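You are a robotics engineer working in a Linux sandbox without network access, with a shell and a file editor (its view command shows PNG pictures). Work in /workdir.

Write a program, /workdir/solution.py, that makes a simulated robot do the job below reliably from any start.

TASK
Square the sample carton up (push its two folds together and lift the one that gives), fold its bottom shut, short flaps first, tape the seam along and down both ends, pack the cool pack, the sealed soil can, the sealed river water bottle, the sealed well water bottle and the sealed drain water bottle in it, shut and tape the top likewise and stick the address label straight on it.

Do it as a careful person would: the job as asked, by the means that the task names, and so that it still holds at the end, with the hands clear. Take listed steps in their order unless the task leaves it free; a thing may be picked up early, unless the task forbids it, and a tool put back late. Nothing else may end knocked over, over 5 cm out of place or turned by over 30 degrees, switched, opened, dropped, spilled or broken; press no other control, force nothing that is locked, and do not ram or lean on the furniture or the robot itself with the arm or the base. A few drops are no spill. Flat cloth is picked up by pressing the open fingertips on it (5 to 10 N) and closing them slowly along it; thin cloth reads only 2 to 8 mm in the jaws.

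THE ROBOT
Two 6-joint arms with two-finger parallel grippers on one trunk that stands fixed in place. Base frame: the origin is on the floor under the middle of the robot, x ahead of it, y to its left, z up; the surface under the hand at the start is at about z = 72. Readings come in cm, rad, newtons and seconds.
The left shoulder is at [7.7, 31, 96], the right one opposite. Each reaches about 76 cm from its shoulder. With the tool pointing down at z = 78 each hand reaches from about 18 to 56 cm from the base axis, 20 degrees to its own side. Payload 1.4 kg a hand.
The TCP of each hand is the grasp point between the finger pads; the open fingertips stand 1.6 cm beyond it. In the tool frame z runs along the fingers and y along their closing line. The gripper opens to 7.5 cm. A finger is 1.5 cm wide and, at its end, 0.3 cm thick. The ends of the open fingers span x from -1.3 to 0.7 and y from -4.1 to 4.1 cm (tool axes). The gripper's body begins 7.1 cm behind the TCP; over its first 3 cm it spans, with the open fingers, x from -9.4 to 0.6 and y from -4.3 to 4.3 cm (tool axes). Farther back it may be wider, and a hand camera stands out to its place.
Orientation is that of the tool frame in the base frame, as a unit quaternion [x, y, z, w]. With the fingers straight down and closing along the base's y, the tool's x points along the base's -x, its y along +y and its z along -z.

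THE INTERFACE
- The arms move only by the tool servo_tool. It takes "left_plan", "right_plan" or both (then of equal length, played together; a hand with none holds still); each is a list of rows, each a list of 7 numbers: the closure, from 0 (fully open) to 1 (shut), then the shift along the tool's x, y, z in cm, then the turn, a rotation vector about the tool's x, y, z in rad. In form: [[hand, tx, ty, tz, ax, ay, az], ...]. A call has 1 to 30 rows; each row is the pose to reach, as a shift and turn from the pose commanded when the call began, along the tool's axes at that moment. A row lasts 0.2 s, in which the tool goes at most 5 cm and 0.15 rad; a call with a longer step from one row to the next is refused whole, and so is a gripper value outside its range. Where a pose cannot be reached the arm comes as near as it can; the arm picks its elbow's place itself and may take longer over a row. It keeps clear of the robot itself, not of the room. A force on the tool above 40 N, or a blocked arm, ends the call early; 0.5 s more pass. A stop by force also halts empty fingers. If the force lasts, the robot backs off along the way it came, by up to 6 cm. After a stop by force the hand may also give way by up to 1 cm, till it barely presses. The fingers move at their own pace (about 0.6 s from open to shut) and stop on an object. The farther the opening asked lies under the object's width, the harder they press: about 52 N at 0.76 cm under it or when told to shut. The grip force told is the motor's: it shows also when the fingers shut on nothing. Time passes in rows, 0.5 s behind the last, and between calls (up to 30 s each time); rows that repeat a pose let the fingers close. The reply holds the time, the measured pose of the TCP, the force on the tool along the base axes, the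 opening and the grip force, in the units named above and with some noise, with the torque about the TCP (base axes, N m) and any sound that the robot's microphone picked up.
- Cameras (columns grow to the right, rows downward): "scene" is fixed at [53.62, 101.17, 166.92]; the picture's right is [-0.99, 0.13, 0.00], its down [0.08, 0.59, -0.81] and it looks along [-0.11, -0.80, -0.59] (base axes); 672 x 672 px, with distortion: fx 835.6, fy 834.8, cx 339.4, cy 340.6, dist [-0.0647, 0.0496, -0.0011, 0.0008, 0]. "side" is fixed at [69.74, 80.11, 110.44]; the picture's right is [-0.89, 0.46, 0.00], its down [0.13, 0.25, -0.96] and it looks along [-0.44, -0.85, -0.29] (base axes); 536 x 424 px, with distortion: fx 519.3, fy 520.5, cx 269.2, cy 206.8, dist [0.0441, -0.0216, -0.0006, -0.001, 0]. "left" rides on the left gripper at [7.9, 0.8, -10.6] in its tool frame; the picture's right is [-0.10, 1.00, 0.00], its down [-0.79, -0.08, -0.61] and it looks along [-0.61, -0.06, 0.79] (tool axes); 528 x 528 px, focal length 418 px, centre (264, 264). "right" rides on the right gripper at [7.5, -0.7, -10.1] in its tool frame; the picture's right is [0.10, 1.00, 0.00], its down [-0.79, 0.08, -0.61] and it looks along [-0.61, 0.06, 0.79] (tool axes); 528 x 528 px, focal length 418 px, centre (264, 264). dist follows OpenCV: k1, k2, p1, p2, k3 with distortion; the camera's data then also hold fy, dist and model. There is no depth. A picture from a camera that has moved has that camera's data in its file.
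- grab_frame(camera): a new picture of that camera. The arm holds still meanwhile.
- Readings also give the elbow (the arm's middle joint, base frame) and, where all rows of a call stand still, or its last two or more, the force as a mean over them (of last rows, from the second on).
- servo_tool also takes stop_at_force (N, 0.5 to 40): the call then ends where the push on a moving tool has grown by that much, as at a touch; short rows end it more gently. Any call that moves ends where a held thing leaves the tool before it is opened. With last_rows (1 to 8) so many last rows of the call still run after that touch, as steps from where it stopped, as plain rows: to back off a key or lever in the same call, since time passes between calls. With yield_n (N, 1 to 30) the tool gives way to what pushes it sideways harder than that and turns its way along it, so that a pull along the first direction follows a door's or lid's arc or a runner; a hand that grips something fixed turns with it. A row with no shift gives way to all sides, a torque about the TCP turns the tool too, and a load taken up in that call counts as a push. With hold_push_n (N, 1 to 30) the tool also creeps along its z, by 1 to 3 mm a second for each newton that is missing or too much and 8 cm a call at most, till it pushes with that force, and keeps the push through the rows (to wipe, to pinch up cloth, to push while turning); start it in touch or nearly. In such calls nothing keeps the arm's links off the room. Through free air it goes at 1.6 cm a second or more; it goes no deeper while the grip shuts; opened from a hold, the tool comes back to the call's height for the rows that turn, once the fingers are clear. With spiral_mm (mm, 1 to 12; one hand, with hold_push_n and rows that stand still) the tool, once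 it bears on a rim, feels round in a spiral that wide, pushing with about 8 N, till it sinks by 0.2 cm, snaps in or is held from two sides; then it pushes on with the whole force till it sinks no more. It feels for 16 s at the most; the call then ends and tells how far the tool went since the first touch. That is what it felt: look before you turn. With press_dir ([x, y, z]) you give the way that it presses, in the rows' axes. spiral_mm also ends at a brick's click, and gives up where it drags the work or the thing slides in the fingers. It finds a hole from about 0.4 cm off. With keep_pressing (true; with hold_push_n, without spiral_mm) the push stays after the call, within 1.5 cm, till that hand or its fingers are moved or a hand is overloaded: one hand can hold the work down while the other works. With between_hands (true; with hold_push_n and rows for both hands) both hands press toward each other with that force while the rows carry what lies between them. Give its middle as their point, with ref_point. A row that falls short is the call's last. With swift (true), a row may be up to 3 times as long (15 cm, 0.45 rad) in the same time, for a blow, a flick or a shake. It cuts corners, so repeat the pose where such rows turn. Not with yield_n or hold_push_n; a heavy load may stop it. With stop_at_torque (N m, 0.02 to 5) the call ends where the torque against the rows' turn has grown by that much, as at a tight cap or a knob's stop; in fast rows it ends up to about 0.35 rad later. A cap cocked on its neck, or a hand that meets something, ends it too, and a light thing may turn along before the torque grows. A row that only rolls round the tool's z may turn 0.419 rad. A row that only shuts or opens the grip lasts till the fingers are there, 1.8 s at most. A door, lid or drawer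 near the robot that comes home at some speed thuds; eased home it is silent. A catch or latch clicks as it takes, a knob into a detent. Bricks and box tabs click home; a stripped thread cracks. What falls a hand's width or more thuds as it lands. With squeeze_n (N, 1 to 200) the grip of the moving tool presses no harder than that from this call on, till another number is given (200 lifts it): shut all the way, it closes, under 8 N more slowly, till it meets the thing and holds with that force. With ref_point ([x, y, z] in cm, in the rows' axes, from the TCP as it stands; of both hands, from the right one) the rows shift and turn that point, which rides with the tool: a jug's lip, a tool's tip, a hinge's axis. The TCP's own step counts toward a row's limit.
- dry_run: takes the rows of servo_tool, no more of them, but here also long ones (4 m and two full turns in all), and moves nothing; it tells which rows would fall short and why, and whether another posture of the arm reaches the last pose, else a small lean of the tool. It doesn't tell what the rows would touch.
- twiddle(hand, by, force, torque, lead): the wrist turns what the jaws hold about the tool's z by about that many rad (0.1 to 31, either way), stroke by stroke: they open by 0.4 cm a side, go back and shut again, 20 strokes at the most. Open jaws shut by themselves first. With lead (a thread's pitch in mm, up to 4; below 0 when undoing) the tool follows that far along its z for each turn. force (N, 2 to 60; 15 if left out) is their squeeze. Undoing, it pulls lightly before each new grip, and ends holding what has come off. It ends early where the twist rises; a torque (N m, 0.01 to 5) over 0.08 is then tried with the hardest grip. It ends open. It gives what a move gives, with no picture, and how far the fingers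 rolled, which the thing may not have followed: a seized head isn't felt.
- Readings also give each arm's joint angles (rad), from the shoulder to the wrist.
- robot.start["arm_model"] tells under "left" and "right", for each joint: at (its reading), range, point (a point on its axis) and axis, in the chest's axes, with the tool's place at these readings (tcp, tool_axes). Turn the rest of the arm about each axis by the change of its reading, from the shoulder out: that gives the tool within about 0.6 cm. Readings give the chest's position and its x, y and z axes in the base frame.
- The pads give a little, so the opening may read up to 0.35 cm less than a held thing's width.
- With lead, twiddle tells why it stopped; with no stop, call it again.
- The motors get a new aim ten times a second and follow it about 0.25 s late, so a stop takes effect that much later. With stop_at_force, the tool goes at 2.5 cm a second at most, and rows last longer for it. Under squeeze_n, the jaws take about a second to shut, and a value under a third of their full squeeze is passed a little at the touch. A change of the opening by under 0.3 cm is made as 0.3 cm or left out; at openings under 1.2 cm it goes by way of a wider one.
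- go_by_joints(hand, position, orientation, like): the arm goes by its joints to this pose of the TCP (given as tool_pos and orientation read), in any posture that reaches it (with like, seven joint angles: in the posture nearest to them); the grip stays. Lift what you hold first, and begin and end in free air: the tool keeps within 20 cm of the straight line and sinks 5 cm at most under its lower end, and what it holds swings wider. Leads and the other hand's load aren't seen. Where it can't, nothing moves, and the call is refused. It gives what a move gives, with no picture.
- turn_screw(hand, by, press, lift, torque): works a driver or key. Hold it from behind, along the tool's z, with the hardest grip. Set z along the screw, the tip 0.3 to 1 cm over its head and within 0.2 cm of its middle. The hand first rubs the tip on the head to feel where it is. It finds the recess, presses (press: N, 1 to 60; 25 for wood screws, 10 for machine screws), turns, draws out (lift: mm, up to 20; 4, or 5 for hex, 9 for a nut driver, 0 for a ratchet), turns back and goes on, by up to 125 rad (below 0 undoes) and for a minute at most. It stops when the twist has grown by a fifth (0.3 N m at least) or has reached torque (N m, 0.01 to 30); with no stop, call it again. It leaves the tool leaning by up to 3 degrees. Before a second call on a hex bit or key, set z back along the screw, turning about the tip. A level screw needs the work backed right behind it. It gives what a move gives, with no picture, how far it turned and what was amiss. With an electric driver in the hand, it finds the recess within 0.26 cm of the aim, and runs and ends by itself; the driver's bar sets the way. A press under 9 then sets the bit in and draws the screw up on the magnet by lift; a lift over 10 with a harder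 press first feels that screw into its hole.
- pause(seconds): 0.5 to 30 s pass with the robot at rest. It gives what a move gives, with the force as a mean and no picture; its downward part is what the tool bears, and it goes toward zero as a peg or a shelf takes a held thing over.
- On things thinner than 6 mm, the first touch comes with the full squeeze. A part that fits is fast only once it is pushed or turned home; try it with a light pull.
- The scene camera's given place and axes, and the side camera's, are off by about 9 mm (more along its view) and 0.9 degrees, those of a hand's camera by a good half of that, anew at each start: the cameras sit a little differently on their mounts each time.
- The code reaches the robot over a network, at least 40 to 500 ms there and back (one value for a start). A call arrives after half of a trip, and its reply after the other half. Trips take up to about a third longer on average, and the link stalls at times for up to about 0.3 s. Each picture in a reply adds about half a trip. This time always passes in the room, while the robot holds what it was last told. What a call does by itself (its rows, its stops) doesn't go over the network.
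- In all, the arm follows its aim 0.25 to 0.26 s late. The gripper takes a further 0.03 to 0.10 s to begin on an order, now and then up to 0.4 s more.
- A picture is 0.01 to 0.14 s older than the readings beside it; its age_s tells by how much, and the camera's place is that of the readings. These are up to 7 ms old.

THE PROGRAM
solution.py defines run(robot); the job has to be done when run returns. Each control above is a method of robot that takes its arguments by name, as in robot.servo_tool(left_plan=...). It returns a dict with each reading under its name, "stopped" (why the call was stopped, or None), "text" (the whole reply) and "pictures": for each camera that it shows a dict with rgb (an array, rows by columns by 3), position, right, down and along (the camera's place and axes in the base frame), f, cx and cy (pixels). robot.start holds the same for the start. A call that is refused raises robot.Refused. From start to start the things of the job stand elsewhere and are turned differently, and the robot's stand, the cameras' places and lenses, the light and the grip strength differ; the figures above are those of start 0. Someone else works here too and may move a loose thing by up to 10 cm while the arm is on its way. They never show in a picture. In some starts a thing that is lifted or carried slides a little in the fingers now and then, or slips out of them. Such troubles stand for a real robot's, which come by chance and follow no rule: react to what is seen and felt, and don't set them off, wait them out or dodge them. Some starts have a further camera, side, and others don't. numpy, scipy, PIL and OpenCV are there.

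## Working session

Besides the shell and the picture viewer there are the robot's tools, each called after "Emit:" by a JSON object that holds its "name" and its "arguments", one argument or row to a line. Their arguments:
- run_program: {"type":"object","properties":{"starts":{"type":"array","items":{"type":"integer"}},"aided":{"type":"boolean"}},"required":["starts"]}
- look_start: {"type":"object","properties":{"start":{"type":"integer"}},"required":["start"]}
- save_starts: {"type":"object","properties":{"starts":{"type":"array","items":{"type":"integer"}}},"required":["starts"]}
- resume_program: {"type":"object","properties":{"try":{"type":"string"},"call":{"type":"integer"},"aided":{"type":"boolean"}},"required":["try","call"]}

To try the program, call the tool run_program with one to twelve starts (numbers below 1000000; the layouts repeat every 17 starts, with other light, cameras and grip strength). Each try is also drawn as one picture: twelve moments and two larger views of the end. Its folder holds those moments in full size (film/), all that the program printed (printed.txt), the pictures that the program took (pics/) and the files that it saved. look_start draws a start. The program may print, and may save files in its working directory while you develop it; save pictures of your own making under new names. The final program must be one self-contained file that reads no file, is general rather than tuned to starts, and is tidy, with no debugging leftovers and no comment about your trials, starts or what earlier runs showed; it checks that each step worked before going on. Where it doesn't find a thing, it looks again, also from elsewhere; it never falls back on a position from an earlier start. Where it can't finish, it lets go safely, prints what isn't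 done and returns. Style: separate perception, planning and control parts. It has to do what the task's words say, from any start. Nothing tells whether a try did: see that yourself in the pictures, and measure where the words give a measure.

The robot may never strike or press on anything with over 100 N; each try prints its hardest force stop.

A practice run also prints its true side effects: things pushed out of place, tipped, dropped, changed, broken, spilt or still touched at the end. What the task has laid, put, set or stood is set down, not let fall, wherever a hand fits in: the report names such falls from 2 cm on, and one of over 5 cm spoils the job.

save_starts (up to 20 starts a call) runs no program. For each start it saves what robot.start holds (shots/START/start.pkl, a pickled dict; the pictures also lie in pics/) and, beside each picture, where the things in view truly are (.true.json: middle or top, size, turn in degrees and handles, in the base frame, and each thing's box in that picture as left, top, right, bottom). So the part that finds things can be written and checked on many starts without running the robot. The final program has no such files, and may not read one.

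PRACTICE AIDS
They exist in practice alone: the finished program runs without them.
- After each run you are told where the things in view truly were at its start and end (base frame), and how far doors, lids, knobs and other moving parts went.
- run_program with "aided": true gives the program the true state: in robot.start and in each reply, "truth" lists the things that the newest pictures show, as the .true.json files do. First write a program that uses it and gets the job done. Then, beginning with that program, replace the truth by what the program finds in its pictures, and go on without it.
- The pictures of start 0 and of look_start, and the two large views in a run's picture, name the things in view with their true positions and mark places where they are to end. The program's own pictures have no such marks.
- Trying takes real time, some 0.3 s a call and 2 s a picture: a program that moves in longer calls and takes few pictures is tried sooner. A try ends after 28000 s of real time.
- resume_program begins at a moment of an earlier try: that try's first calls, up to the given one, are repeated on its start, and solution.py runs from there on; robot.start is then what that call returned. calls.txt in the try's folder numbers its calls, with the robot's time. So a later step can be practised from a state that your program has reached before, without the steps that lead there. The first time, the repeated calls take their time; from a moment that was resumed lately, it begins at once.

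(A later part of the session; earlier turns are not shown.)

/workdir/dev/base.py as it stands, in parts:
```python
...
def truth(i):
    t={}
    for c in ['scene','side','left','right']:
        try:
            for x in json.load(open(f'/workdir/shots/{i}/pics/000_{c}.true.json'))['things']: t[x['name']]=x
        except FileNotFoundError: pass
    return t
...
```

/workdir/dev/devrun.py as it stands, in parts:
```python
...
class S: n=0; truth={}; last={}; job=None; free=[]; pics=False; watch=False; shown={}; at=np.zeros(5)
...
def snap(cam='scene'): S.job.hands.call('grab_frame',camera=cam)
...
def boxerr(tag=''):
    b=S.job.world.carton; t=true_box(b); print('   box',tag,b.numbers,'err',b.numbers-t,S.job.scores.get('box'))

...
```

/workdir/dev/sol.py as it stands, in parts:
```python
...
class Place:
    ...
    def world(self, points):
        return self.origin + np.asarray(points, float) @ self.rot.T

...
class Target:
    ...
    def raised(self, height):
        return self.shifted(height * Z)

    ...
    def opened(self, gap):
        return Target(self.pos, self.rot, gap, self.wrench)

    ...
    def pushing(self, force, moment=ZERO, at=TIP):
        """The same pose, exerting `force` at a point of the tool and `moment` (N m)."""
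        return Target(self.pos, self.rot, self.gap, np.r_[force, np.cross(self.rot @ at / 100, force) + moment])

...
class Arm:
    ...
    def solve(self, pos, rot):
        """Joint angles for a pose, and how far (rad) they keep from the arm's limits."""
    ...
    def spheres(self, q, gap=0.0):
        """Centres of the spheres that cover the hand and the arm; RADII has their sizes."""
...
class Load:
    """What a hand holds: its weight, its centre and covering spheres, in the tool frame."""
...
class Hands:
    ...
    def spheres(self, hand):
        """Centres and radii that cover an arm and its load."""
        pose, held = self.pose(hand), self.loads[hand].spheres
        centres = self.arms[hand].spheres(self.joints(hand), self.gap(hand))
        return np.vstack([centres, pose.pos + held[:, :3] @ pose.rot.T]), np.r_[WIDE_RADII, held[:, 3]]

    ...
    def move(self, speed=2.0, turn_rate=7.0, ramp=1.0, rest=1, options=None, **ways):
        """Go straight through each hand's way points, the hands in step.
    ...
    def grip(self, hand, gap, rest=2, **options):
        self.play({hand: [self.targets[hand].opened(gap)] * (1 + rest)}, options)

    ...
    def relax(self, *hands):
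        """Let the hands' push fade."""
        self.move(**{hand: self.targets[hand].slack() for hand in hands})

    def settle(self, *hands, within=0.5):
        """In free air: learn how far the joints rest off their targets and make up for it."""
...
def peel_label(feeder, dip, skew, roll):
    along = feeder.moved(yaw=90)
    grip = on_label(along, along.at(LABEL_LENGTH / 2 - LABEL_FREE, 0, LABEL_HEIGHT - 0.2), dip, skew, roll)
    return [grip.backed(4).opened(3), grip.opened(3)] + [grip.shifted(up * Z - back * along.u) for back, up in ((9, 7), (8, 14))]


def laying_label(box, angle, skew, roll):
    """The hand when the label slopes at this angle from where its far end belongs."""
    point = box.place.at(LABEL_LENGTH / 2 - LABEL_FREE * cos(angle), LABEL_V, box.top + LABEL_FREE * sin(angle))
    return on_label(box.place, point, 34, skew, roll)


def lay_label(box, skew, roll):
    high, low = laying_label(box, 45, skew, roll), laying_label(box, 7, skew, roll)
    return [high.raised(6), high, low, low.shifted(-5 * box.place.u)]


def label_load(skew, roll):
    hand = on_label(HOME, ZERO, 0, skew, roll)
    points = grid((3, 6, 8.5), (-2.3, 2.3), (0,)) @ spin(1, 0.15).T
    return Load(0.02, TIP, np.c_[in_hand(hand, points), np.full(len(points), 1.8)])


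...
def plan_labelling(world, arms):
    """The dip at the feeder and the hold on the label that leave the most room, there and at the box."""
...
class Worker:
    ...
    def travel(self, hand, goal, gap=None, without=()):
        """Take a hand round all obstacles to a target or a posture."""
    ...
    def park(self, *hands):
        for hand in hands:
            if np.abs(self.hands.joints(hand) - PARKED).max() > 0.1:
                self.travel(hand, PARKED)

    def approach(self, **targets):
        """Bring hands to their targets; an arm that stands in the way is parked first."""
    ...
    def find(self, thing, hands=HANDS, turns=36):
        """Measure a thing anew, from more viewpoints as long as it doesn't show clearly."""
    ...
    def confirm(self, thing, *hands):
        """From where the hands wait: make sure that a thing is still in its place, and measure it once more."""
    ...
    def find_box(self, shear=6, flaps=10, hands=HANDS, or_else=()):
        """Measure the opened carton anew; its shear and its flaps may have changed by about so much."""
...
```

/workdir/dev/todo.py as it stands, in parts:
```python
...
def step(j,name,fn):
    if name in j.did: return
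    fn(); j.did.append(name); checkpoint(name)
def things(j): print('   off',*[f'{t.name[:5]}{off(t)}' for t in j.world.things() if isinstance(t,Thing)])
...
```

```bash
cd /workdir; cat src/k_items.py src/l_erect.py src/m_fold.py src/n_tape.py src/o_turn.py src/z_job.py
```

```text
class Packer(Worker):
    """Moving the items about."""

    def take_item(self, carry):
        """Pick an item up. Returns False if it no longer stands where the carry was planned for."""
        hands, item, hand = self.hands, carry.item, carry.hand
        self.park(OTHER[hand])
        self.travel(hand, carry.pick().raised(HOVER[0]).backed(HOVER[1]))
        place = sight(item, self.eyes.take(hand)) or self.confirm(item, hand)
        moved, item.place = place.distance(item.place), place
        if moved > 2:
            return False
        grip = carry.pick()
        hands.move(1.5, **{hand: [grip.raised(HOVER[0] / 2).backed(HOVER[1] / 2), grip]})
        hands.settle(hand)
        hands.grip(hand, 0)
        if abs(hands.gap(hand) - item.width) > 0.7:
            raise Setback(f'the {item.name} is not in the fingers')
        hands.loads[hand] = item_load(item, grip)
        hands.move(1.5, **{hand: grip.raised(9).opened(0)})
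        return True

    def set_item(self, carry, in_box):
        hands, item, hand, end = self.hands, carry.item, carry.hand, carry.setting().opened(0)
        inward = (self.world.carton.place.origin - carry.foot) * [0.14, 0.14, 0]
        way = [end.raised(19).shifted(inward), end.raised(10).shifted(inward), end.raised(5)] if in_box else [end.raised(9)]
        self.travel(hand, way[0], without=(item,))
        hands.move(**{hand: way + [end.raised(1.2)]})
        hands.settle(hand)
        if hands.gap(hand) < item.width - 0.8:
            raise Setback(f'the {item.name} has slipped out')
        hands.move(CREEP, **{hand: end.raised(0 if in_box else -0.4)})
        hands.loads[hand] = Load()
        item.place = Place(*carry.foot[:2], carry.set_head)
        item.place.origin[2] = carry.foot[2]
        gap = item.width + (1.2 if in_box else GRIP_SLACK)
        hands.move(**{hand: end})
        hands.grip(hand, gap)
        away = way[::-1] if in_box else [end.raised(HOVER[0]).backed(HOVER[1])]
        hands.move(2.5, **{hand: [target.opened(gap) for target in away]})

    def regain(self, item, hand):
        """Find an item again that was missed or has slipped out of the fingers."""
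        hands = self.hands
        if hands.loads[hand].weight:
            if hands.gap(hand) > item.width - 0.8:
                raise Setback(f'the {item.name} cannot be set down')
            hands.loads[hand] = Load()
            item.place = Place(*hands.pose(hand).pos[:2], item.place.yaw)
        hands.grip(hand, item.width + GRIP_SLACK)
        hands.move(**{hand: hands.targets[hand].raised(max(0, TABLE_Z + 12 - hands.targets[hand].pos[2]))})
        self.find(item, turns=90)

    def bring(self, item, goal_for, zone=NO_SPHERES, pinned=()):
        """Bring an item to a goal, by way of another spot if need be; items in the way are moved first."""
        world = self.world
        for _ in range(8):
            goal = goal_for(item)
            carry = plan_bringing(world, self.arms, item, goal, pinned)
            if carry is None:
                break
            blockers = carry.blockers(world, self.arms)
            if blockers and len(pinned) < 2:
                self.put_aside(blockers[0], np.vstack([zone, carry.sweep(self.arms)]), (*pinned, item))
                continue
            try:
                if self.take_item(carry):
                    self.set_item(carry, goal.in_box and carry.final)
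                    if carry.final:
                        return
            except Setback as setback:
                print(f'Trying again: {setback}')
                self.regain(item, carry.hand)
        raise Setback(f'no way to move the {item.name}')

    def put_aside(self, item, zone, pinned=()):
        box = Box(self.work, 90).upright().solids()
        self.bring(item, lambda _: table_goal(self.world, self.arms, item, zone, item.place.origin, box), zone, pinned)

    def clear(self, zone):
        """Move all items out of the spheres that the work needs."""
        for _ in range(8):
            for item in in_the_way(self.world, zone)[:1]:
                self.put_aside(item, zone)

    def pack(self):
        world = self.world
        while world.items:
            item = world.items[0]
            self.bring(item, lambda _: box_goal(world, self.arms, item))
            world.packed.append(world.items.pop(0))


class Erector(Packer):
    """From the flat carton to the square tube, standing bottom up."""

    def style(self, motion, subject, **conditions):
        """The best style for a motion among the things as they stand."""
        solids = self.world.solids(self.world.carton)
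        (style,), (room,) = motion.rate(self.arms[motion.hand], subject, solids, **conditions)
        if room < -1:
            raise Setback('no room for the hand')
        return style

    def way(self, motion, subject, **conditions):
        return motion.way(subject, *self.style(motion, subject, **conditions))

    def slide_flat(self, goal):
        """Slide the flat carton to a place under a fingertip of each hand."""
        hands, world, flat = self.hands, self.world, self.world.carton
        for _ in range(5):
            if flat.place.moved(8).distance(goal.moved(8)) < 1.2 and abs(wrap(flat.place.yaw - goal.yaw)) < 4:
                return
            path, ways = slide_path(world, goal), None
            for count in (9, 5) if path else ():
                ways = ways or plan_slide(world, self.arms, path[:count], world.solids(flat))
            if not ways:
                raise Setback('no way to slide the carton')
            self.approach(**{hand: way[0].raised(5) for hand, way in ways.items()})
            self.confirm(flat, *HANDS)
            hands.move(**{hand: way[0].raised(1.2) for hand, way in ways.items()})
            hands.move(CREEP, ramp=0.7, **{hand: [way[0], way[0].pushing(-4 * Z)] for hand, way in ways.items()})
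            hands.move(1.2, **{hand: [b.pushing(2.2 * unit(b.pos - a.pos + 1e-6) - 4 * Z) for a, b in zip(way, way[1:])]
                               for hand, way in ways.items()})
            hands.move(**{hand: [way[-1], way[-1].raised(7)] for hand, way in ways.items()})
            flat.place = path[len(ways[LEFT]) - 1]
            self.find(flat)

    def pop_open(self, flat, start):
        """Press the right fold against the left fingertip and lift it. Returns the carton's place if it gave.

        Only a push near the seam between the two layers opens the carton; a lower one clamps it shut.
        """
        hands = self.hands
        hands.skim(RIGHT, start, -8 * flat.u)
        touch = Target.tip(hands.pose(RIGHT).point(), start.rot)
        flat, lifted = flat.moved(flat.local(touch.point())[0] - 0.2 - FLAT_ENDS[1]), touch.raised(2.5)
        hands.move(0.5, right=[touch.pushing(-3 * flat.u), lifted.pushing(-5 * flat.u)])
        if hands.lag(RIGHT) @ flat.u > -1.2:
            hands.move(0.6, right=[lifted.pushing(-16 * flat.u), prising(flat, 22, start.rot),
                                           prising(flat, 38, start.rot)])
            if norm(hands.pose(RIGHT).point() - flat.at(FLAT_ENDS[0])) < 38.1:
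                return flat
            hands.move(0.6, right=[lifted.pushing(-3 * flat.u), touch.pushing(-3 * flat.u)])
        else:
            hands.move(0.6, right=lifted.shifted(2 * flat.u))
        hands.move(0.6, right=touch.shifted(2 * flat.u + 0.5 * Z))
        return None

    def square_up(self):
        """Push the flat carton's folds together and lift the right one, till the tube stays open."""
        hands, flat = self.hands, self.world.carton.place
        stop, lift = self.way(STOP_FOLD, flat), self.way(LIFT_FOLD, flat)
        self.approach(left=stop[0], right=lift[0])
        self.confirm(self.world.carton, *HANDS)
        hands.move(1.0, left=stop[1].raised(1.3), right=lift[1].raised(1.3))
        hands.move(CREEP, left=stop[1].raised(-0.6), right=lift[1].raised(-0.6))
        floor, rot = hands.pose(RIGHT).point()[2], lift[0].rot
        hands.move(CREEP, left=stop[1].shifted(hands.lag(LEFT) - 0.9 * Z), right=lift[1].raised(floor - TABLE_Z + 1.2))
        for height in (0.84, 0.98, 0.7, 0.9, 0.6):
            opened = self.pop_open(flat, Target.tip([*hands.targets[RIGHT].point()[:2], floor + height], rot))
            if opened:
                break
        else:
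            raise Setback('the fold does not give')
        self.world.carton = Box(opened, TUBE_SHEAR, lying=True)
        hands.move(1.0, right=[prising(opened, angle, rot) for angle in range(50, 111, 15)])
        back = [(angle, 15.9) for angle in range(100, 49, -10)] + [(42, 17.5), (40, 21)]
        hands.move(1.0, right=[Target.tip(fold_arc(opened, *stop), rot) for stop in back])
        hands.move(left=[stop[1].raised(2), stop[0].raised(8).shifted(-3 * flat.u)],
                   right=Target.tip(fold_arc(opened, 45, 27), rot))

    def stand_up(self):
        """Stand the lying tube on its top flaps at the work place."""
        lying = self.world.carton
        room, hand, style, standing = plan_raising(self.world, self.arms, lying, self.work, self.world.solids(lying))
        if room < -1:
            raise Setback('no room to stand the carton up')
        self.raise_by_flap(hand, standing, *style)

    def raise_by_flap(self, hand, standing, dip, skew, roll):
        """Lift the lying carton by its uppermost flap, carry it to its place and set it down on end."""
        hands, lying = self.hands, self.world.carton
        fork = fork_flap(lying, dip, skew, roll)
        self.approach(**{hand: fork[0]})
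        self.confirm_box(hand)
        hands.move(1.2, **{hand: fork[1:]})
        hands.grip(hand, 0)
        if hands.gap(hand) < 0.12:
            raise Setback('the flap is not in the fingers')
        hands.move(1.5, 5, **{hand: carry_tube(lying, standing, skew, roll)})
        hands.grip(hand, 2.0)
        upright = raised_flap(lying_like(standing), 88, 72, skew, roll).opened(3.5)
        hands.move(1.0, **{hand: [upright, upright.raised(FORK_DEPTH + 3)]})
        self.world.carton = standing

    def hold_square(self):
        """Pinch both short flaps, shear the tube far beyond square and hold it square at the work place."""
        hands, box = self.hands, self.world.carton
        self.approach(**{hand: pinch_end(box, hand).opened(5).raised(6) for hand in HANDS})
        self.confirm_box(*HANDS)
        hands.move(1.2, **{hand: pinch_end(box, hand).opened(5) for hand in HANDS})
        hands.move(rest=4, **{hand: pinch_end(box, hand) for hand in HANDS})
        if min(map(hands.gap, HANDS)) < 0.12:
            raise Setback('a short flap is not in the fingers')
        stages = [box.at(box.place.toward(self.work, 0.5), (box.shear + 90) / 2)] + [
            box.at(self.work.moved(yaw=yaw), shear) for yaw, shear in ((0, 90), (-26, 144), (-4, 98), (0, 92))]
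        hands.move(1.2, 5, **{hand: [pinch_end(stage, hand) for stage in stages] for hand in HANDS})
        lag = sum(map(hands.lag, HANDS)) / 2
        self.world.carton = box.at(self.work.moved(v=0.7 * lag @ self.work.v), 90)



def hold_force(box):
    """What keeps the flaps shut and the box in its place; a packed box helps with its weight."""
    return 16.0 if box.on_flaps else 12.5


def crease_force(bent):
    """About what the fingertips need to bend a short flap so far from its rest."""
    return min(4.5, 0.16 * bent)


class Folder(Erector):
    """Folding the upper flaps shut, the short ones first."""

    SET = 0.53                           # the share of a fold that a crease keeps

    def bend(self, hand, steps, holder):
        """Push a flap through (target, way to push, expected force) steps while the other hand holds against it."""
        hands, extra = self.hands, 0.0
        for target, push, force in steps:
            force = np.clip(force + extra, 0, 7.5) * push
            hands.move(1.0, ramp=1.5, **{hand: target.pushing(force), OTHER[hand]: holder.pushing(force * [-0.8, -0.8, 0])})
            extra -= hands.lag(hand) @ push

    def start_left_flap(self):
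        """Begin the left short flap out of the pinch; leaning in, it keeps the tube square."""
        hands, box = self.hands, self.world.carton
        holder = pinch_end(box, RIGHT)
        self.bend(LEFT, [(*in_fork(box, angle), crease_force(angle)) for angle in (10, 22, 34, 46, 58, 70)], holder)
        away = [in_fork(box, angle)[0].opened(3.8).raised(up) for angle, up in ((45, 0.5), (30, 9))]
        hands.move(1.0, left=away, right=holder)
        box.angles[LEFT_END] = 70 * self.SET

    def back_up(self, hand):
        """Set the fingertips against an end wall."""
        box = self.world.carton
        way = self.way(BACK_WALL[hand], box, work=box.panels())
        self.travel(hand, way[0])
        self.hands.move(1.0, **{hand: way[1]})
        return way

    def fold_short(self, hand, holder):
        """Fold a short flap well beyond shut, so that it stays half shut."""
        hands, box, side = self.hands, self.world.carton, END[hand]
        style = self.style(FOLD_SHORT[hand], box, work=all_but_flap(box, side))
        rest, deepest = box.angles[side], 118 if box.on_flaps else 103

        def at(angle):
            return on_short_flap(box, hand, angle, *style)

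        self.travel(hand, at(rest - 22)[0].raised(8))
        hands.move(**{hand: at(rest - 22)[0]})
        angles = np.linspace(rest + 8, deepest, 2 + int((deepest - rest) / 17))
        self.bend(hand, [(*at(angle), crease_force(angle - rest)) for angle in angles], holder)
        away = [at(angle)[0] for angle in (85, 55)]
        hands.move(1.2, ramp=1.5, **{hand: away + [away[-1].raised(8)], OTHER[hand]: holder})
        box.angles[side] = deepest * self.SET

    def fold_backed(self, hand):
        way = self.back_up(OTHER[hand])
        self.fold_short(hand, way[1])
        self.hands.move(**{OTHER[hand]: way[0]})

    def fold_first_shorts(self):
        """From the pinch that holds the tube square: fold both short flaps."""
        hands, box = self.hands, self.world.carton
        holder = pinch_end(box, RIGHT)
        self.start_left_flap()
        self.fold_short(LEFT, holder)
        hands.grip(RIGHT, 3)
        hands.move(right=holder.opened(3).raised(7))
        self.find_box(6, 8)
        self.fold_backed(RIGHT)

    def pinch_long(self, side):
        """Take a long flap by its left end. Returns the hand's target at any angle of that flap."""
        hands, box = self.hands, self.world.carton
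        (dip,), rest = self.style(ROLL_LONG[side], box), box.angles[side]
        outside = on_long_flap(box, side, rest, dip, -3.5).opened(4.5)
        self.travel(LEFT, outside)
        hands.move(1.2, left=on_long_flap(box, side, rest, dip).opened(4.5))
        hands.grip(LEFT, 0)
        if hands.gap(LEFT) < 0.12:
            raise Setback('a long flap is not in the fingers')

        def at(angle, inward=2.5):
            moment = np.interp(angle - rest, (0, 15, 30), (0.1, 0.33, 0.38)) * np.cross(Z, heading(box.place.yaw + side))
            return on_long_flap(box, side, angle, dip, inward).pushing(-4 * Z, -moment)
        return at

    def finish_long(self, side, at, angles):
        """Roll a pinched long flap on through these angles, and let it go."""
        hands, rest = self.hands, angles[-1] * self.SET
        hands.move(1.0, 4.5, rest=2, left=[at(angle) for angle in angles])
        hands.move(1.0, 5, ramp=1.5, left=at(rest + 3).slack())
        hands.grip(LEFT, 2.6)
        hands.move(1.2, left=at(rest + 3, -4).slack().opened(2.6))
        self.world.carton.angles[side] = rest

    def fold_longs(self):
        """Hold both short flaps down, trap them under the far long flap, then start the near one."""
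        hands, box = self.hands, self.world.carton
        above, down = self.way(SKI_ON, box)
        self.park(LEFT)
        self.travel(RIGHT, above)
        hands.move(1.0, ramp=1.2, rest=2, right=[down.raised(5), down.pushing(-7.5 * Z, at=SKI)])
        force = np.clip(7.5 + 2.5 * hands.lag(RIGHT, SKI)[2], 4, 13)
        hands.move(right=down.pushing(-force * Z, at=SKI))
        box.angles[LEFT_END] = box.angles[RIGHT_END] = 88
        at = self.pinch_long(FAR_SIDE)
        hands.move(1.0, 4.5, left=[at(angle) for angle in (15, 30, 46)])
        hands.move(1.2, right=[down.raised(4), above.raised(2)])
        self.finish_long(FAR_SIDE, at, (54, long_fold(box)))
        self.finish_long(NEAR_SIDE, self.pinch_long(NEAR_SIDE), (15, 30, 45, long_fold(box)))

    def shut_longs(self):
        """Press both long flaps down; then the left hand alone holds them, a finger on each."""
        hands, box, sides = self.hands, self.world.carton, {LEFT: FAR_SIDE, RIGHT: NEAR_SIDE}
        styles = {hand: self.style(SHUT_LONG[hand], box) for hand in HANDS}

        def on(hand, angle, force=0.0):
            target, push = over_long_flap(box, sides[hand], angle, *styles[hand])
            return target.pushing(force * (push - OUTWARD[hand] * cos(angle) * box.place.u), at=finger(1, target.gap))

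        self.approach(**{hand: on(hand, 18).raised(5) for hand in HANDS})
        hands.move(**{hand: on(hand, 18) for hand in HANDS})
        hands.move(0.7, **{hand: [on(hand, *stop) for stop in ((38, 0.5), (55, 2.5), (70, 5), (80, 6), (89, 7))]
                           for hand in HANDS})
        hands.bear_down(LEFT, hold_force(box))
        hands.move(1.2, right=[on(RIGHT, 90), on(RIGHT, 90).backed(8)])
        box.angles = dict.fromkeys(SIDES, 90.0)


class Taper(Folder):
    """Handling the tape gun, and taping a seam."""

    ROLL_FORCE = 6.0

    def grasp_gun(self, hold):
        hands, gun = self.hands, self.world.gun
        self.travel(RIGHT, on_gun(gun.place, hold).raised(6.5))
        gun.place = self.confirm(gun, RIGHT)
        grip = on_gun(gun.place, hold)
        hands.move(1.0, right=[grip.raised(4), grip])
        hands.settle(RIGHT)
        hands.grip(RIGHT, 0)
        if abs(hold.gap - 2.2 - hands.gap(RIGHT)) > 0.5:
            raise Setback('the tape gun is not in the fingers')
        return grip.opened(0)

    def release_gun(self, hold, place):
        self.world.gun.place = place
        self.hands.grip(RIGHT, hold.gap)
        self.hands.move(1.5, right=on_gun(place, hold).raised(7))

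    def shift_gun(self, goals, merits):
        hold, path = plan_gun_shift(self.world, self.arms[RIGHT], goals, merits)
        self.grasp_gun(hold)
        self.hands.move(0.8, 3, right=[on_gun(place, hold).opened(0) for place in path])
        self.release_gun(hold, path[-1])
        self.find(self.world.gun, [RIGHT])

    def stage_gun(self):
        """Slide the gun to where the hand can take it as taping needs it. Returns whether it lies there."""
        world, arm = self.world, self.arms[RIGHT]
        self.find(world.gun, [RIGHT])
        world.gun_home = world.gun_home or world.gun.place
        for attempt in range(4):
            ready = room_to_lift(arm, [world.gun.place], world.solids(world.gun))[0] > 0.6
            if ready and (attempt or self.work or off_work([world.gun.place]) > 24):
                return True
            goals = staging_places(world, arm)
            if not goals:
                break
            self.shift_gun(*goals)
        return False

    def return_gun(self):
        """Slide the gun back to its own place."""
        world = self.world
        self.find(world.gun, [RIGHT])
        goals = places_about(world.gun_home, 2, 1, np.arange(-12, 13, 6))
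        for limit in (0.45, 0.65, 0.75):
            if misplacement(world.gun.place, world.gun_home) > limit:
                self.shift_gun(goals, -3 * np.array([misplacement(goal, world.gun_home) for goal in goals]))
        if misplacement(world.gun.place, world.gun_home) > 0.9:
            raise Setback('the tape gun is not back in its place')

    def take_gun(self):
        grip = self.grasp_gun(GUN_GRIP)
        self.hands.loads[RIGHT] = HELD_GUN
        self.hands.move(1.0, right=[grip.raised(height) for height in (0.5, 13)])

    def lay_gun(self):
        hands, place = self.hands, self.world.gun.place
        grip = on_gun(place, GUN_GRIP).opened(0)
        self.travel(RIGHT, grip.raised(13), without=(self.world.gun,))
        hands.move(1.2, right=grip.raised(2.5))
        hands.move(CREEP, right=[grip, grip.raised(-0.3).pushing(-HELD_GUN.weight * Z, at=HELD_GUN.centre)])
        hands.loads[RIGHT] = Load()
        hands.targets[RIGHT] = hands.targets[RIGHT].slack()
        self.release_gun(GUN_GRIP, place)

    def roll(self, *stops, speed=0.45):
        """Lead the roller through (u, height, force) stops. Returns its true u and height."""
        hands, box = self.hands, self.world.carton
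        hands.move(speed, 2.5, right=[roller_at(box, *stop) for stop in stops])
        u, v, height = box.place.local(hands.pose(RIGHT).point(HELD_ROLLER))
        if abs(v) > 1.8 or np.hypot(u - stops[-1][0], height - box.top - stops[-1][1]) > 4.5:
            raise Setback('the roller has left the seam')
        return u, height - box.top

    def roll_up_right_end(self):
        """Start the strip on the right wall and bring it over the edge. Returns the roller's height on the top."""
        force = self.ROLL_FORCE
        wall, _ = self.roll((ROLLER_U, -TAPE_DOWN, ZERO), (ROLLER_U, -TAPE_DOWN, -force * X), speed=CREEP)
        if abs(wall - ROLLER_U) > 2:
            raise Setback('the carton gave way to the roller')
        self.roll((wall, -1.0, -force * X), (wall, -0.2, -force / 2 * X))
        for height in np.arange(0.8, 3.5, 0.5):
            if self.roll((wall, height, -force / 2.5 * X))[0] < wall - 1.5:
                return self.roll((wall - 2.2, height, ZERO), (wall - 2.2, ROLLER_RADIUS, -force * Z))[1]
        raise Setback('the roller did not get over the edge')

    def roll_down_left_end(self, top):
        """Bring the strip over the left edge and down the wall, and tip the gun till its blade cuts."""
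        force = self.ROLL_FORCE
        for u in np.arange(-END_U + 1, -END_U - 4, -0.6):
            if self.roll((u, top, -force * Z))[1] < top - 0.7:
                break
        wall, _ = self.roll((-ROLLER_U, -1, force / 2 * X), (-ROLLER_U, -1, force * X))
        wall, _ = self.roll((wall, -TAPE_DOWN, force * X))
        self.hands.sounds = ''
        for lean in np.arange(END_LEAN - 8, CUT_LEAN - 7, -4):
            self.roll((wall, -TAPE_DOWN, force * X, lean))
            if self.hands.heard('snap'):
                return self.roll((wall, -TAPE_DOWN, ZERO, lean), (wall - 3, -TAPE_DOWN, ZERO, lean), speed=1)
        raise Setback('the tape was not cut')

    def tape_seam(self):
        """With the flaps held shut: run the tape up the right end, along the seam and down the left end."""
        hands, box, press = self.hands, self.world.carton, -self.ROLL_FORCE * Z
        holder = hands.targets[LEFT].slack()
        above, pin = self.way(PIN_DOWN, box, other=taping_spheres(self.arms[RIGHT], box))
        self.travel(RIGHT, roller_at(box, ROLLER_U + 4, -TAPE_DOWN), without=(self.world.gun,))
        top = self.roll_up_right_end()
        self.roll((HANDOVER_U, top, press))
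        hands.move(1.2, left=[holder, holder.raised(4), above, pin.raised(1.5)])
        hands.move(CREEP, left=[pin, pin.pushing(-3 * Z)])
        if hands.lag(LEFT)[2] < -1.2:
            raise Setback('the carton is not under the finger')
        hands.bear_down(LEFT, hold_force(box))
        self.roll((-4, top, press), speed=0.7)
        _, top = self.roll((-END_U + 2, top, press), speed=0.7)
        self.roll_down_left_end(top)
        hands.move(1.2, left=[pin, above, above.raised(5)])
        self.park(LEFT)
        hands.move(1.5, right=hands.targets[RIGHT].raised(TAPE_DOWN + 5))


class Turner(Taper):
    """Turning the carton over between both hands."""

    SQUEEZE, CARTON_WEIGHT = 5.0, 1.0

    def lay_on_side(self):
        """Lift the box between two fingertips, so that it swings from its flaps onto its far wall."""
        hands, box = self.hands, self.world.carton
        styles = {hand: self.style(TURN_OVER[hand], box, work=swing_of(box)) for hand in HANDS}

        def clamp(place, stop, off=0.0, squeeze=0.0, lift=0.0):
            return {hand: pivot(place, hand, *stop, *styles[hand]).shifted(sign * off * place.u)
                    .pushing(lift * Z - sign * squeeze * place.u) for hand, sign in OUTWARD.items()}

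        start, top, end = SWING
        self.approach(**clamp(box.place, start, off=4.5))
        self.confirm_box(*HANDS)
        hands.move(1.2, **clamp(box.place, start, off=1.5))
        hands.settle(*HANDS, within=0.3)
        hands.move(CREEP, **clamp(box.place, start))
        hands.move(ramp=0.7, **clamp(box.place, start, squeeze=self.SQUEEZE))
        for place, stop in ((box.place, top), (self.work, np.add(end, (0, 1)))):
            self.check_clamp()
            hands.move(0.5, 3, rest=3, **clamp(place, stop, squeeze=self.SQUEEZE, lift=self.CARTON_WEIGHT / 2))
        hands.move(CREEP, **clamp(self.work, np.add(end, (0, -0.3)), squeeze=self.SQUEEZE))
        hands.move(ramp=0.7, **clamp(self.work, end))
        felt = after_swing(self.work.moved(v=sum(map(hands.lag, HANDS)) @ self.work.v / 2))
        hands.move(0.8, **clamp(self.work, end, off=4.5))
        self.world.carton = felt
        seen = self.find_box(1, 2, or_else=[box])
        if not seen.lying:
            raise Setback('the carton has not swung round')
        if seen.place.distance(felt.place) < 2:
            self.world.carton = seen.at(seen.place.toward(felt.place, 0.5))

    def set_upright(self):
        """Stand the lying box on its shut bottom at the work place."""
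        lying, standing = self.world.carton, Box(self.work, 90, on_flaps=False)
        self.park(LEFT)
        self.raise_by_flap(RIGHT, standing, *self.style(RAISE_BOX[RIGHT], (lying, standing)))
        if self.find_box(1, 6, or_else=[lying]).lying:
            raise Setback('the carton does not stand')

    def check_clamp(self):
        lag = self.hands.lag(RIGHT) - self.hands.lag(LEFT)
        if abs(lag @ self.world.carton.place.u) > 2.5 or norm(lag) > 4:
            raise Setback('the carton is not between the hands')


class Job(Turner):
    pass
```

```bash
cd /workdir; sed -n '/^def dab_label/q;p' src/f_motions.py | grep -n "^LABEL_FREE\|^def \|^[A-Z_]* = " | cut -c1-170; ls runs | tail -8; sed -n '/^class Thing/,/^class Item/p' src/b_things.py
```

```text
3:HOME = Place()
4:PAD = np.array([0.0, 0.0, 0.8])          # between the pads, near the fingertips
39:def finger(side, gap):
46:def stop_fold(flat, dip, head):
51:def fold_arc(flat, angle, radius):
55:def prising(flat, angle, rot):
62:def lift_fold(flat, dip, head):
68:STOP_FOLD = Motion(LEFT, stop_fold, (46, 52, 60), (15, 0, 30, 42, -20, -35), awkward=lambda dip, head: dip > 55)
69:LIFT_FOLD = Motion(RIGHT, lift_fold, (46, 52, 60), (15, 0, 30, 42, 55, 68), awkward=lambda dip, head: max(dip, head) > 54)
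73:FORK_DEPTH = 3.8
76:def raised_flap(box, tilt, dip, skew, roll):
86:def hanging_tilt(box):
91:def fork_flap(box, dip, skew, roll):
99:def lying_like(box):
105:def carry_stages(lying, standing):
113:def carry_tube(lying, standing, skew, roll):
119:def raise_box(boxes, dip, skew, roll):
124:FORK_STYLES = (35, 48, 60), (0, 25, -25), (90, -90)
125:FORK_FLAP = {hand: Motion(hand, fork_flap, *FORK_STYLES) for hand in HANDS}
126:RAISE_BOX = {hand: Motion(hand, raise_box, *FORK_STYLES) for hand in HANDS}
130:END = {LEFT: LEFT_END, RIGHT: RIGHT_END}
131:OUTWARD = {LEFT: -1, RIGHT: 1}
134:def pinch_end(box, hand):
141:def in_fork(box, angle):
148:def on_short_flap(box, hand, angle, head, roll, radius=6.2):
155:def fold_short(hand):
159:def back_wall(hand):
168:FOLD_SHORT = {hand: Motion(hand, fold_short(hand), (0, 20, 40, 55, 70), (0, 30, -30, 60, -60)) for hand in HANDS}
169:BACK_WALL = {hand: Motion(hand, back_wall(hand), (0, 25, 50, 70), (28, 40, 55), (0, 60, -60)) for hand in HANDS}
171:SKI = np.array([-4.95, 0, -1.2])         # the middle of the fingers' slanted edge
174:def ski(box, head, lean):
180:def on_long_flap(box, side, angle, dip=10, inward=2.5):
187:def long_fold(box):
192:def roll_long(side):
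197:def over_long_flap(box, side, angle, head, dip):
208:def shut_long(side):
212:SKI_ON = Motion(RIGHT, ski, (0, 180), (0, 8, 15))
213:ROLL_LONG = {side: Motion(LEFT, roll_long(side), (12, 20, 28)) for side in (FAR_SIDE, NEAR_SIDE)}
214:SHUT_LONG = {LEFT: Motion(LEFT, shut_long(FAR_SIDE), (0,), (55, 48, 40)),
218:def reach_in(box):
224:REACH_IN = Motion(RIGHT, reach_in)
228:GUN_GRIP = Target([-5.2, -1.7, -0.6], aim(0, 75, 180), 4.4)         # in the gun's frame
231:GUN_HOLDS = [Target(GUN_GRIP.pos, aim(head, dip, roll), HANDLE_WIDTH + 2.2)
235:TAPE_DOWN = 5.2
237:END_U = HALF_LENGTH + BOARD / 2
238:ROLLER_U = END_U + ROLLER_RADIUS
239:HANDOVER_U = 3.5                         # from here on the tape holds the flaps
242:def in_hand(grip, points):
246:HELD_ROLLER = in_hand(GUN_GRIP, ROLLER)
247:HELD_GUN = Load(4.0, in_hand(GUN_GRIP, 2.5 * X), np.c_[in_hand(GUN_GRIP, GUN_SPHERES[:, :3]), GUN_SPHERES[:, 3]])
250:def on_gun(place, hold):
254:def roller_at(box, u, height, force=ZERO, lean=None):
263:def tape_seam(box):
269:def taping_spheres(arm, box):
278:def pin_down(box, u, head, dip, roll):
282:TAPE_SEAM = Motion(RIGHT, tape_seam)
283:PIN_DOWN = Motion(LEFT, pin_down, (-4.5, -6, -7.5), (-50, -35, -20), (35, 26), (-40, 0, -80))
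288:SWING = (-4.0, 11.85), (0.0, 17.7), (1.2, 12.35)                    # the fingertips' way, as (v, height)
291:def after_swing(place):
295:def pivot(place, hand, v, height, head, dip, roll):
301:def turn_over(hand):
306:def swing_of(box):
311:TURN_OVER = {hand: Motion(hand, turn_over(hand), (0, 20, 35, 50, 65), (22, 30, 45, 55), (0, 30, 60, 90, -60))
316:LABEL_FREE = 9.8                         # how far the label reaches beyond the fingertips
317:LABEL_V = 3.5                            # its place beside the seam
320:def on_label(along, point, dip, skew, roll):
324:def peel_label(feeder, dip, skew, roll):
330:def laying_label(box, angle, skew, roll):
336:def lay_label(box, skew, roll):
341:def label_load(skew, roll):
097_start0
098_start0
099_start0
100_start0
101_start0
102_start0
103_start0
104_start0
class Thing:
    """A rigid thing on the table.

    pattern: groups of (points, the classes seen there), by which it is searched for.
    outlines: (convex pieces, their classes, the classes beside them), by which it is measured.
    blocks: (u range, v range, heights, rounding) that it fills.
    period: the turn that brings it onto itself; 0 if it is round.
    """

    def __init__(self, name, pattern, outlines, blocks, period):
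        self.name, self.pattern, self.outlines, self.blocks, self.period = name, pattern, outlines, blocks, period
        self.radius = max(math.hypot(np.abs(us).max(), np.abs(vs).max()) + extra for us, vs, _, extra in blocks)
        self.place = None

    def solids(self, place=None):
        return [Solid.on(place or self.place, *block) for block in self.blocks]


class Item(Thing):
```

```bash
cd /workdir; cat > src/p_label.py <<'E'


class Labeller(Turner):
    """Taking the label off its feeder and sticking it on the box."""

    def take_label(self, dip, hold):
        hands, feeder = self.hands, self.world.feeder
        self.approach(left=peel_label(feeder.place, dip, *hold)[0])
        feeder.place = self.confirm(feeder, LEFT)
        hover, grip, *away = peel_label(feeder.place, dip, *hold)
        for target in (hover, grip):
            hands.move(0.8, left=target)
            hands.settle(LEFT, within=0.3)
        hands.grip(LEFT, 0)
        hands.move(0.8, left=away)
        hands.loads[LEFT] = label_load(*hold)

    def dab(self, target, force):
        hands = self.hands
        hands.move(right=target.raised(1.5))
        hands.move(CREEP, ramp=0.8, right=[target, target.pushing(-force * Z)])

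    def stick_label(self, hold):
        """Lay the label down from its far end, pin it, draw the fingers out and dab it down."""
        hands, box = self.hands, self.world.carton
        above, high, low, out = lay_label(box, *hold)
        self.travel(LEFT, above, without=(self.world.carton,))
        there = self.arms[LEFT].spheres(self.arms[LEFT].solve(low.pos, low.rot)[0], 1), WIDE_RADII
        far, middle, near = self.way(DAB_LABEL, box, other=there)
        hands.move(1.0, left=high)
        hands.settle(LEFT, within=0.3)
        hands.move(0.5, left=[laying_label(box, angle, *hold) for angle in (38, 30)])
        hands.loads[LEFT] = Load()
        self.travel(RIGHT, far.raised(6))
        self.dab(far, 8)
        hands.move(0.5, left=[laying_label(box, angle, *hold).pushing(-2 * box.place.u) for angle in (22, 14, 7)])
        hands.move(1.2, ramp=2, right=[far, far.raised(2.5), middle.raised(2.5)])
        self.dab(middle, 13)
        hands.relax(LEFT)
        hands.grip(LEFT, 0.9)
        hands.move(0.5, left=out.opened(0.9))
        hands.move(left=out.opened(0.9).raised(8))
        self.park(LEFT)
        last = middle
        for target in (near, far):
            hands.move(1.2, ramp=2, right=[last, last.raised(2.5), target.raised(2.5)])
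            self.dab(target, 10)
            last = target
        hands.move(1.2, ramp=2, right=[last, last.raised(8)])
E
sed -i 's/class Job(Turner)/class Job(Labeller)/' src/z_job.py
cat >> dev/todo.py <<'E'
    def peel():
        j.find(w.feeder); j.find_box(1,1); boxerr(); things(j); j.lab,room=plan_labelling(w,j.arms); print(j.lab,room); j.take_label(*j.lab); snap(); snap('left'); snap('side')
    step(j,'peel',peel)
    def stick(): j.stick_label(j.lab[1]); snap('right'); j.park(*HANDS); snap(); print(S.truth['address label'],w.carton.numbers)
    step(j,'stick',stick)
E
dev/build; cat dev/build; cat dev/lq
```

```text
#!/bin/bash
# builds dev/sol.py from src; "build final" also writes solution.py
cat /workdir/src/[a-z]_*.py > /workdir/dev/sol.py
if [ "$1" = final ]; then cp /workdir/dev/sol.py /workdir/solution.py; else cp /workdir/dev/stub.py /workdir/solution.py; fi
python3 -m py_compile /workdir/dev/sol.py
python3 /workdir/dev/dups.py
#!/bin/bash
# quiet log: hide uneventful single-hand moves
grep -v "^#[^|]*e-\?0\.[0-9],-\?0\.[0-9],-\?0\.[0-9] a[0-3] g[0-9.]* $" /workdir/runs/$1/log.txt | cut -c1-${3:-190} | tail -${2:-100}
```

Emit:
{"name": "resume_program", "arguments": {
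  "try": "104_start0",
  "call": 602,
  "aided": true
}}

```text
start 0: the program ran to its end; ended at 1702 s after 63 calls; force stops 0; side effects: none; picture: runs/105_start0/film.png
truly, at the start (base frame, cm): sample carton middle [33.1, -17.5, 72.2], turned -135.0 degrees; cool pack middle [42.3, 8.6, 73.2], turned 6.0 degrees; sample carton inside top [29.9, -14.4, 80.3], turned -135.0 degrees; sealed soil can middle [56.1, 17.0, 73.6], turned 168.0 degrees; sealed river water bottle middle [47.8, 19.6, 75.8], turned -160.0 degrees; sealed well water bottle middle [51.8, 4.6, 75.8], turned -162.0 degrees; sealed drain water bottle middle [63.6, 8.0, 75.8], turned 31.0 degrees; address label middle [61.7, -6.6, 79.5], turned -135.0 degrees; sample carton left top flap middle [41.8, -21.2, 72.8], turned to 0.0 degrees (shut 90.0, open 0.0); sample carton front top flap middle [39.5, -24.0, 72.2], turned to 0.0 degrees (shut 90.0, open 0.0); sample carton left wall middle [35.6, -15.1, 72.8], turned to 2.0 degrees (shut 90.0, open 0.0); sample carton back top flap middle [28.2, -35.3, 73.1], turned to 0.0 degrees (shut 90.0, open 0.0); sample carton left bottom flap middle [29.4, -8.9, 72.8], turned to 0.0 degrees (shut 90.0, open 0.0); sample carton back wall middle [21.8, -28.8, 73.1], turned to 178.0 degrees (shut 90.0, open 0.0); sample carton front bottom flap middle [26.6, -11.1, 72.2], turned to 0.0 degrees (shut 90.0, open 0.0); sample carton back bottom flap middle [15.3, -22.4, 73.1], turned to 0.0 degrees (shut 90.0, open 0.0)
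truly, at the end (base frame, cm): sample carton middle [48.3, -7.7, 77.2], turned -59.0 degrees; sealed drain water bottle middle [36.6, -15.3, 76.1], turned 177.0 degrees; address label middle [45.6, -9.3, 85.1], turned -147.0 degrees; carton leaflet middle [31.6, -64.1, 85.3], turned -135.0 degrees
truly, parts that move: sample carton left top flap turns from 90 (shut) to 0 (open) degrees: 0 at the start, 0 to 90 on the way, 87.2 at the end; sample carton front top flap turns from 90 (shut) to 0 (open) degrees: 0 at the start, 0 to 90.3 on the way, 50.8 at the end; sample carton left wall turns from 90 (shut) to 0 (open) degrees: 2 at the start, 2 to 89.9 on the way, 89.8 at the end; sample carton back top flap turns from 90 (shut) to 0 (open) degrees: 0 at the start, 0 to 90.3 on the way, 42.6 at the end; sample carton left bottom flap turns from 90 (shut) to 0 (open) degrees: 0 at the start, 0 to 89.7 on the way, 89.7 at the end; sample carton back wall turns from 90 (shut) to 0 (open) degrees: 178 at the start, 90.1 to 178 on the way, 90.2 at the end; sample carton front bottom flap turns from 90 (shut) to 0 (open) degrees: 0 at the start, 0 to 90 on the way, 90 at the end; sample carton back bottom flap turns from 90 (shut) to 0 (open) degrees: 0 at the start, 0 to 0 on the way, 0 at the end
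```

```bash
cd /workdir; dev/lq 105_start0 80; ls runs/105_start0/pics | tail -30
```

```text
resume (np.float64(0.09717509969122043), '/workdir/runs/104_start0/state/602.pkl', 602)
   off leafl[-1.  -0.2 -1. ] addre[-0.7 -0.4 -0.4] tape [-0.6  0.3 -0.5]
[  3.  -50.4 326.5] [  3.6 -50.7 325.2]
== checkpoint 620 back t=1596
   box  [ 40.6 -12.4 -60.   89.7  90.   90.6  90.   90.8] err [-0.8 -0.4  0.  -0.6  2.9 39.9  2.8 48.3] (np.float64(0.85), 2)
   off leafl[-1.  -0.2 -1. ] addre[-0.6 -0.3 -0.7] tape [-0.6  0.3 -0.5]
(28, (-15, -90)) 3.1603983698842213
#627 approach:2215 L 57,-1,81 e-0.9,-0.1,-1.4 a2 g3.0 
#634 take_label:2908 L 58,-4,79 e0.2,-0.1,1.2 a2 g0.0 
== checkpoint 638 peel t=1626
#639 stick_label:2921 L 43,-10,95 e-0.2,-0.0,-1.8 a2 g0.0 
#646 dab:2915 R 46,-14,82 e0.2,1.0,0.4 a3 g0.0 F0,0,-8 
#647 stick_label:2930 L 42,-7,84 e0.7,0.1,0.5 a1 g0.0 F-1,2,0 
#650 dab:2915 R 44,-11,82 e0.2,0.4,0.4 a1 g0.0 F0,0,-13 
#657 dab:2914 R 42,-7,84 e0.8,0.6,1.0 a2 g0.0 
#658 dab:2915 R 42,-7,82 e1.0,0.7,0.4 a2 g0.0 F0,0,-10 
#660 dab:2914 R 46,-14,84 e1.2,0.5,1.1 a3 g0.0 
#661 dab:2915 R 46,-14,82 e0.9,0.4,0.3 a3 g0.0 F0,0,-10 
{'name': 'address label', 'centre': [45.6, -9.3, 85.1], 'size': [7.6, 11.4, 0.0], 'yaw': -147.0, 'tilt': 39, 'foot_top_z': [82.6, 87.7]} [ 40.6 -12.4 -60.   89.7  90.   90.6  90.   90.8]
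== checkpoint 665 stick t=1702
== checkpoint 665 end t=1702
689_right.json
689_right.png
696_scene.json
696_scene.png
698_right.json
698_right.png
700_scene.json
700_scene.png
701_scene.json
701_scene.png
703_right.json
703_right.png
704_scene.json
704_scene.png
706_right.json
706_right.png
709_scene.json
709_scene.png
710_left.json
710_left.png
716_scene.json
716_scene.png
717_left.json
717_left.png
718_side.json
718_side.png
743_right.json
743_right.png
745_scene.json
745_scene.png
```

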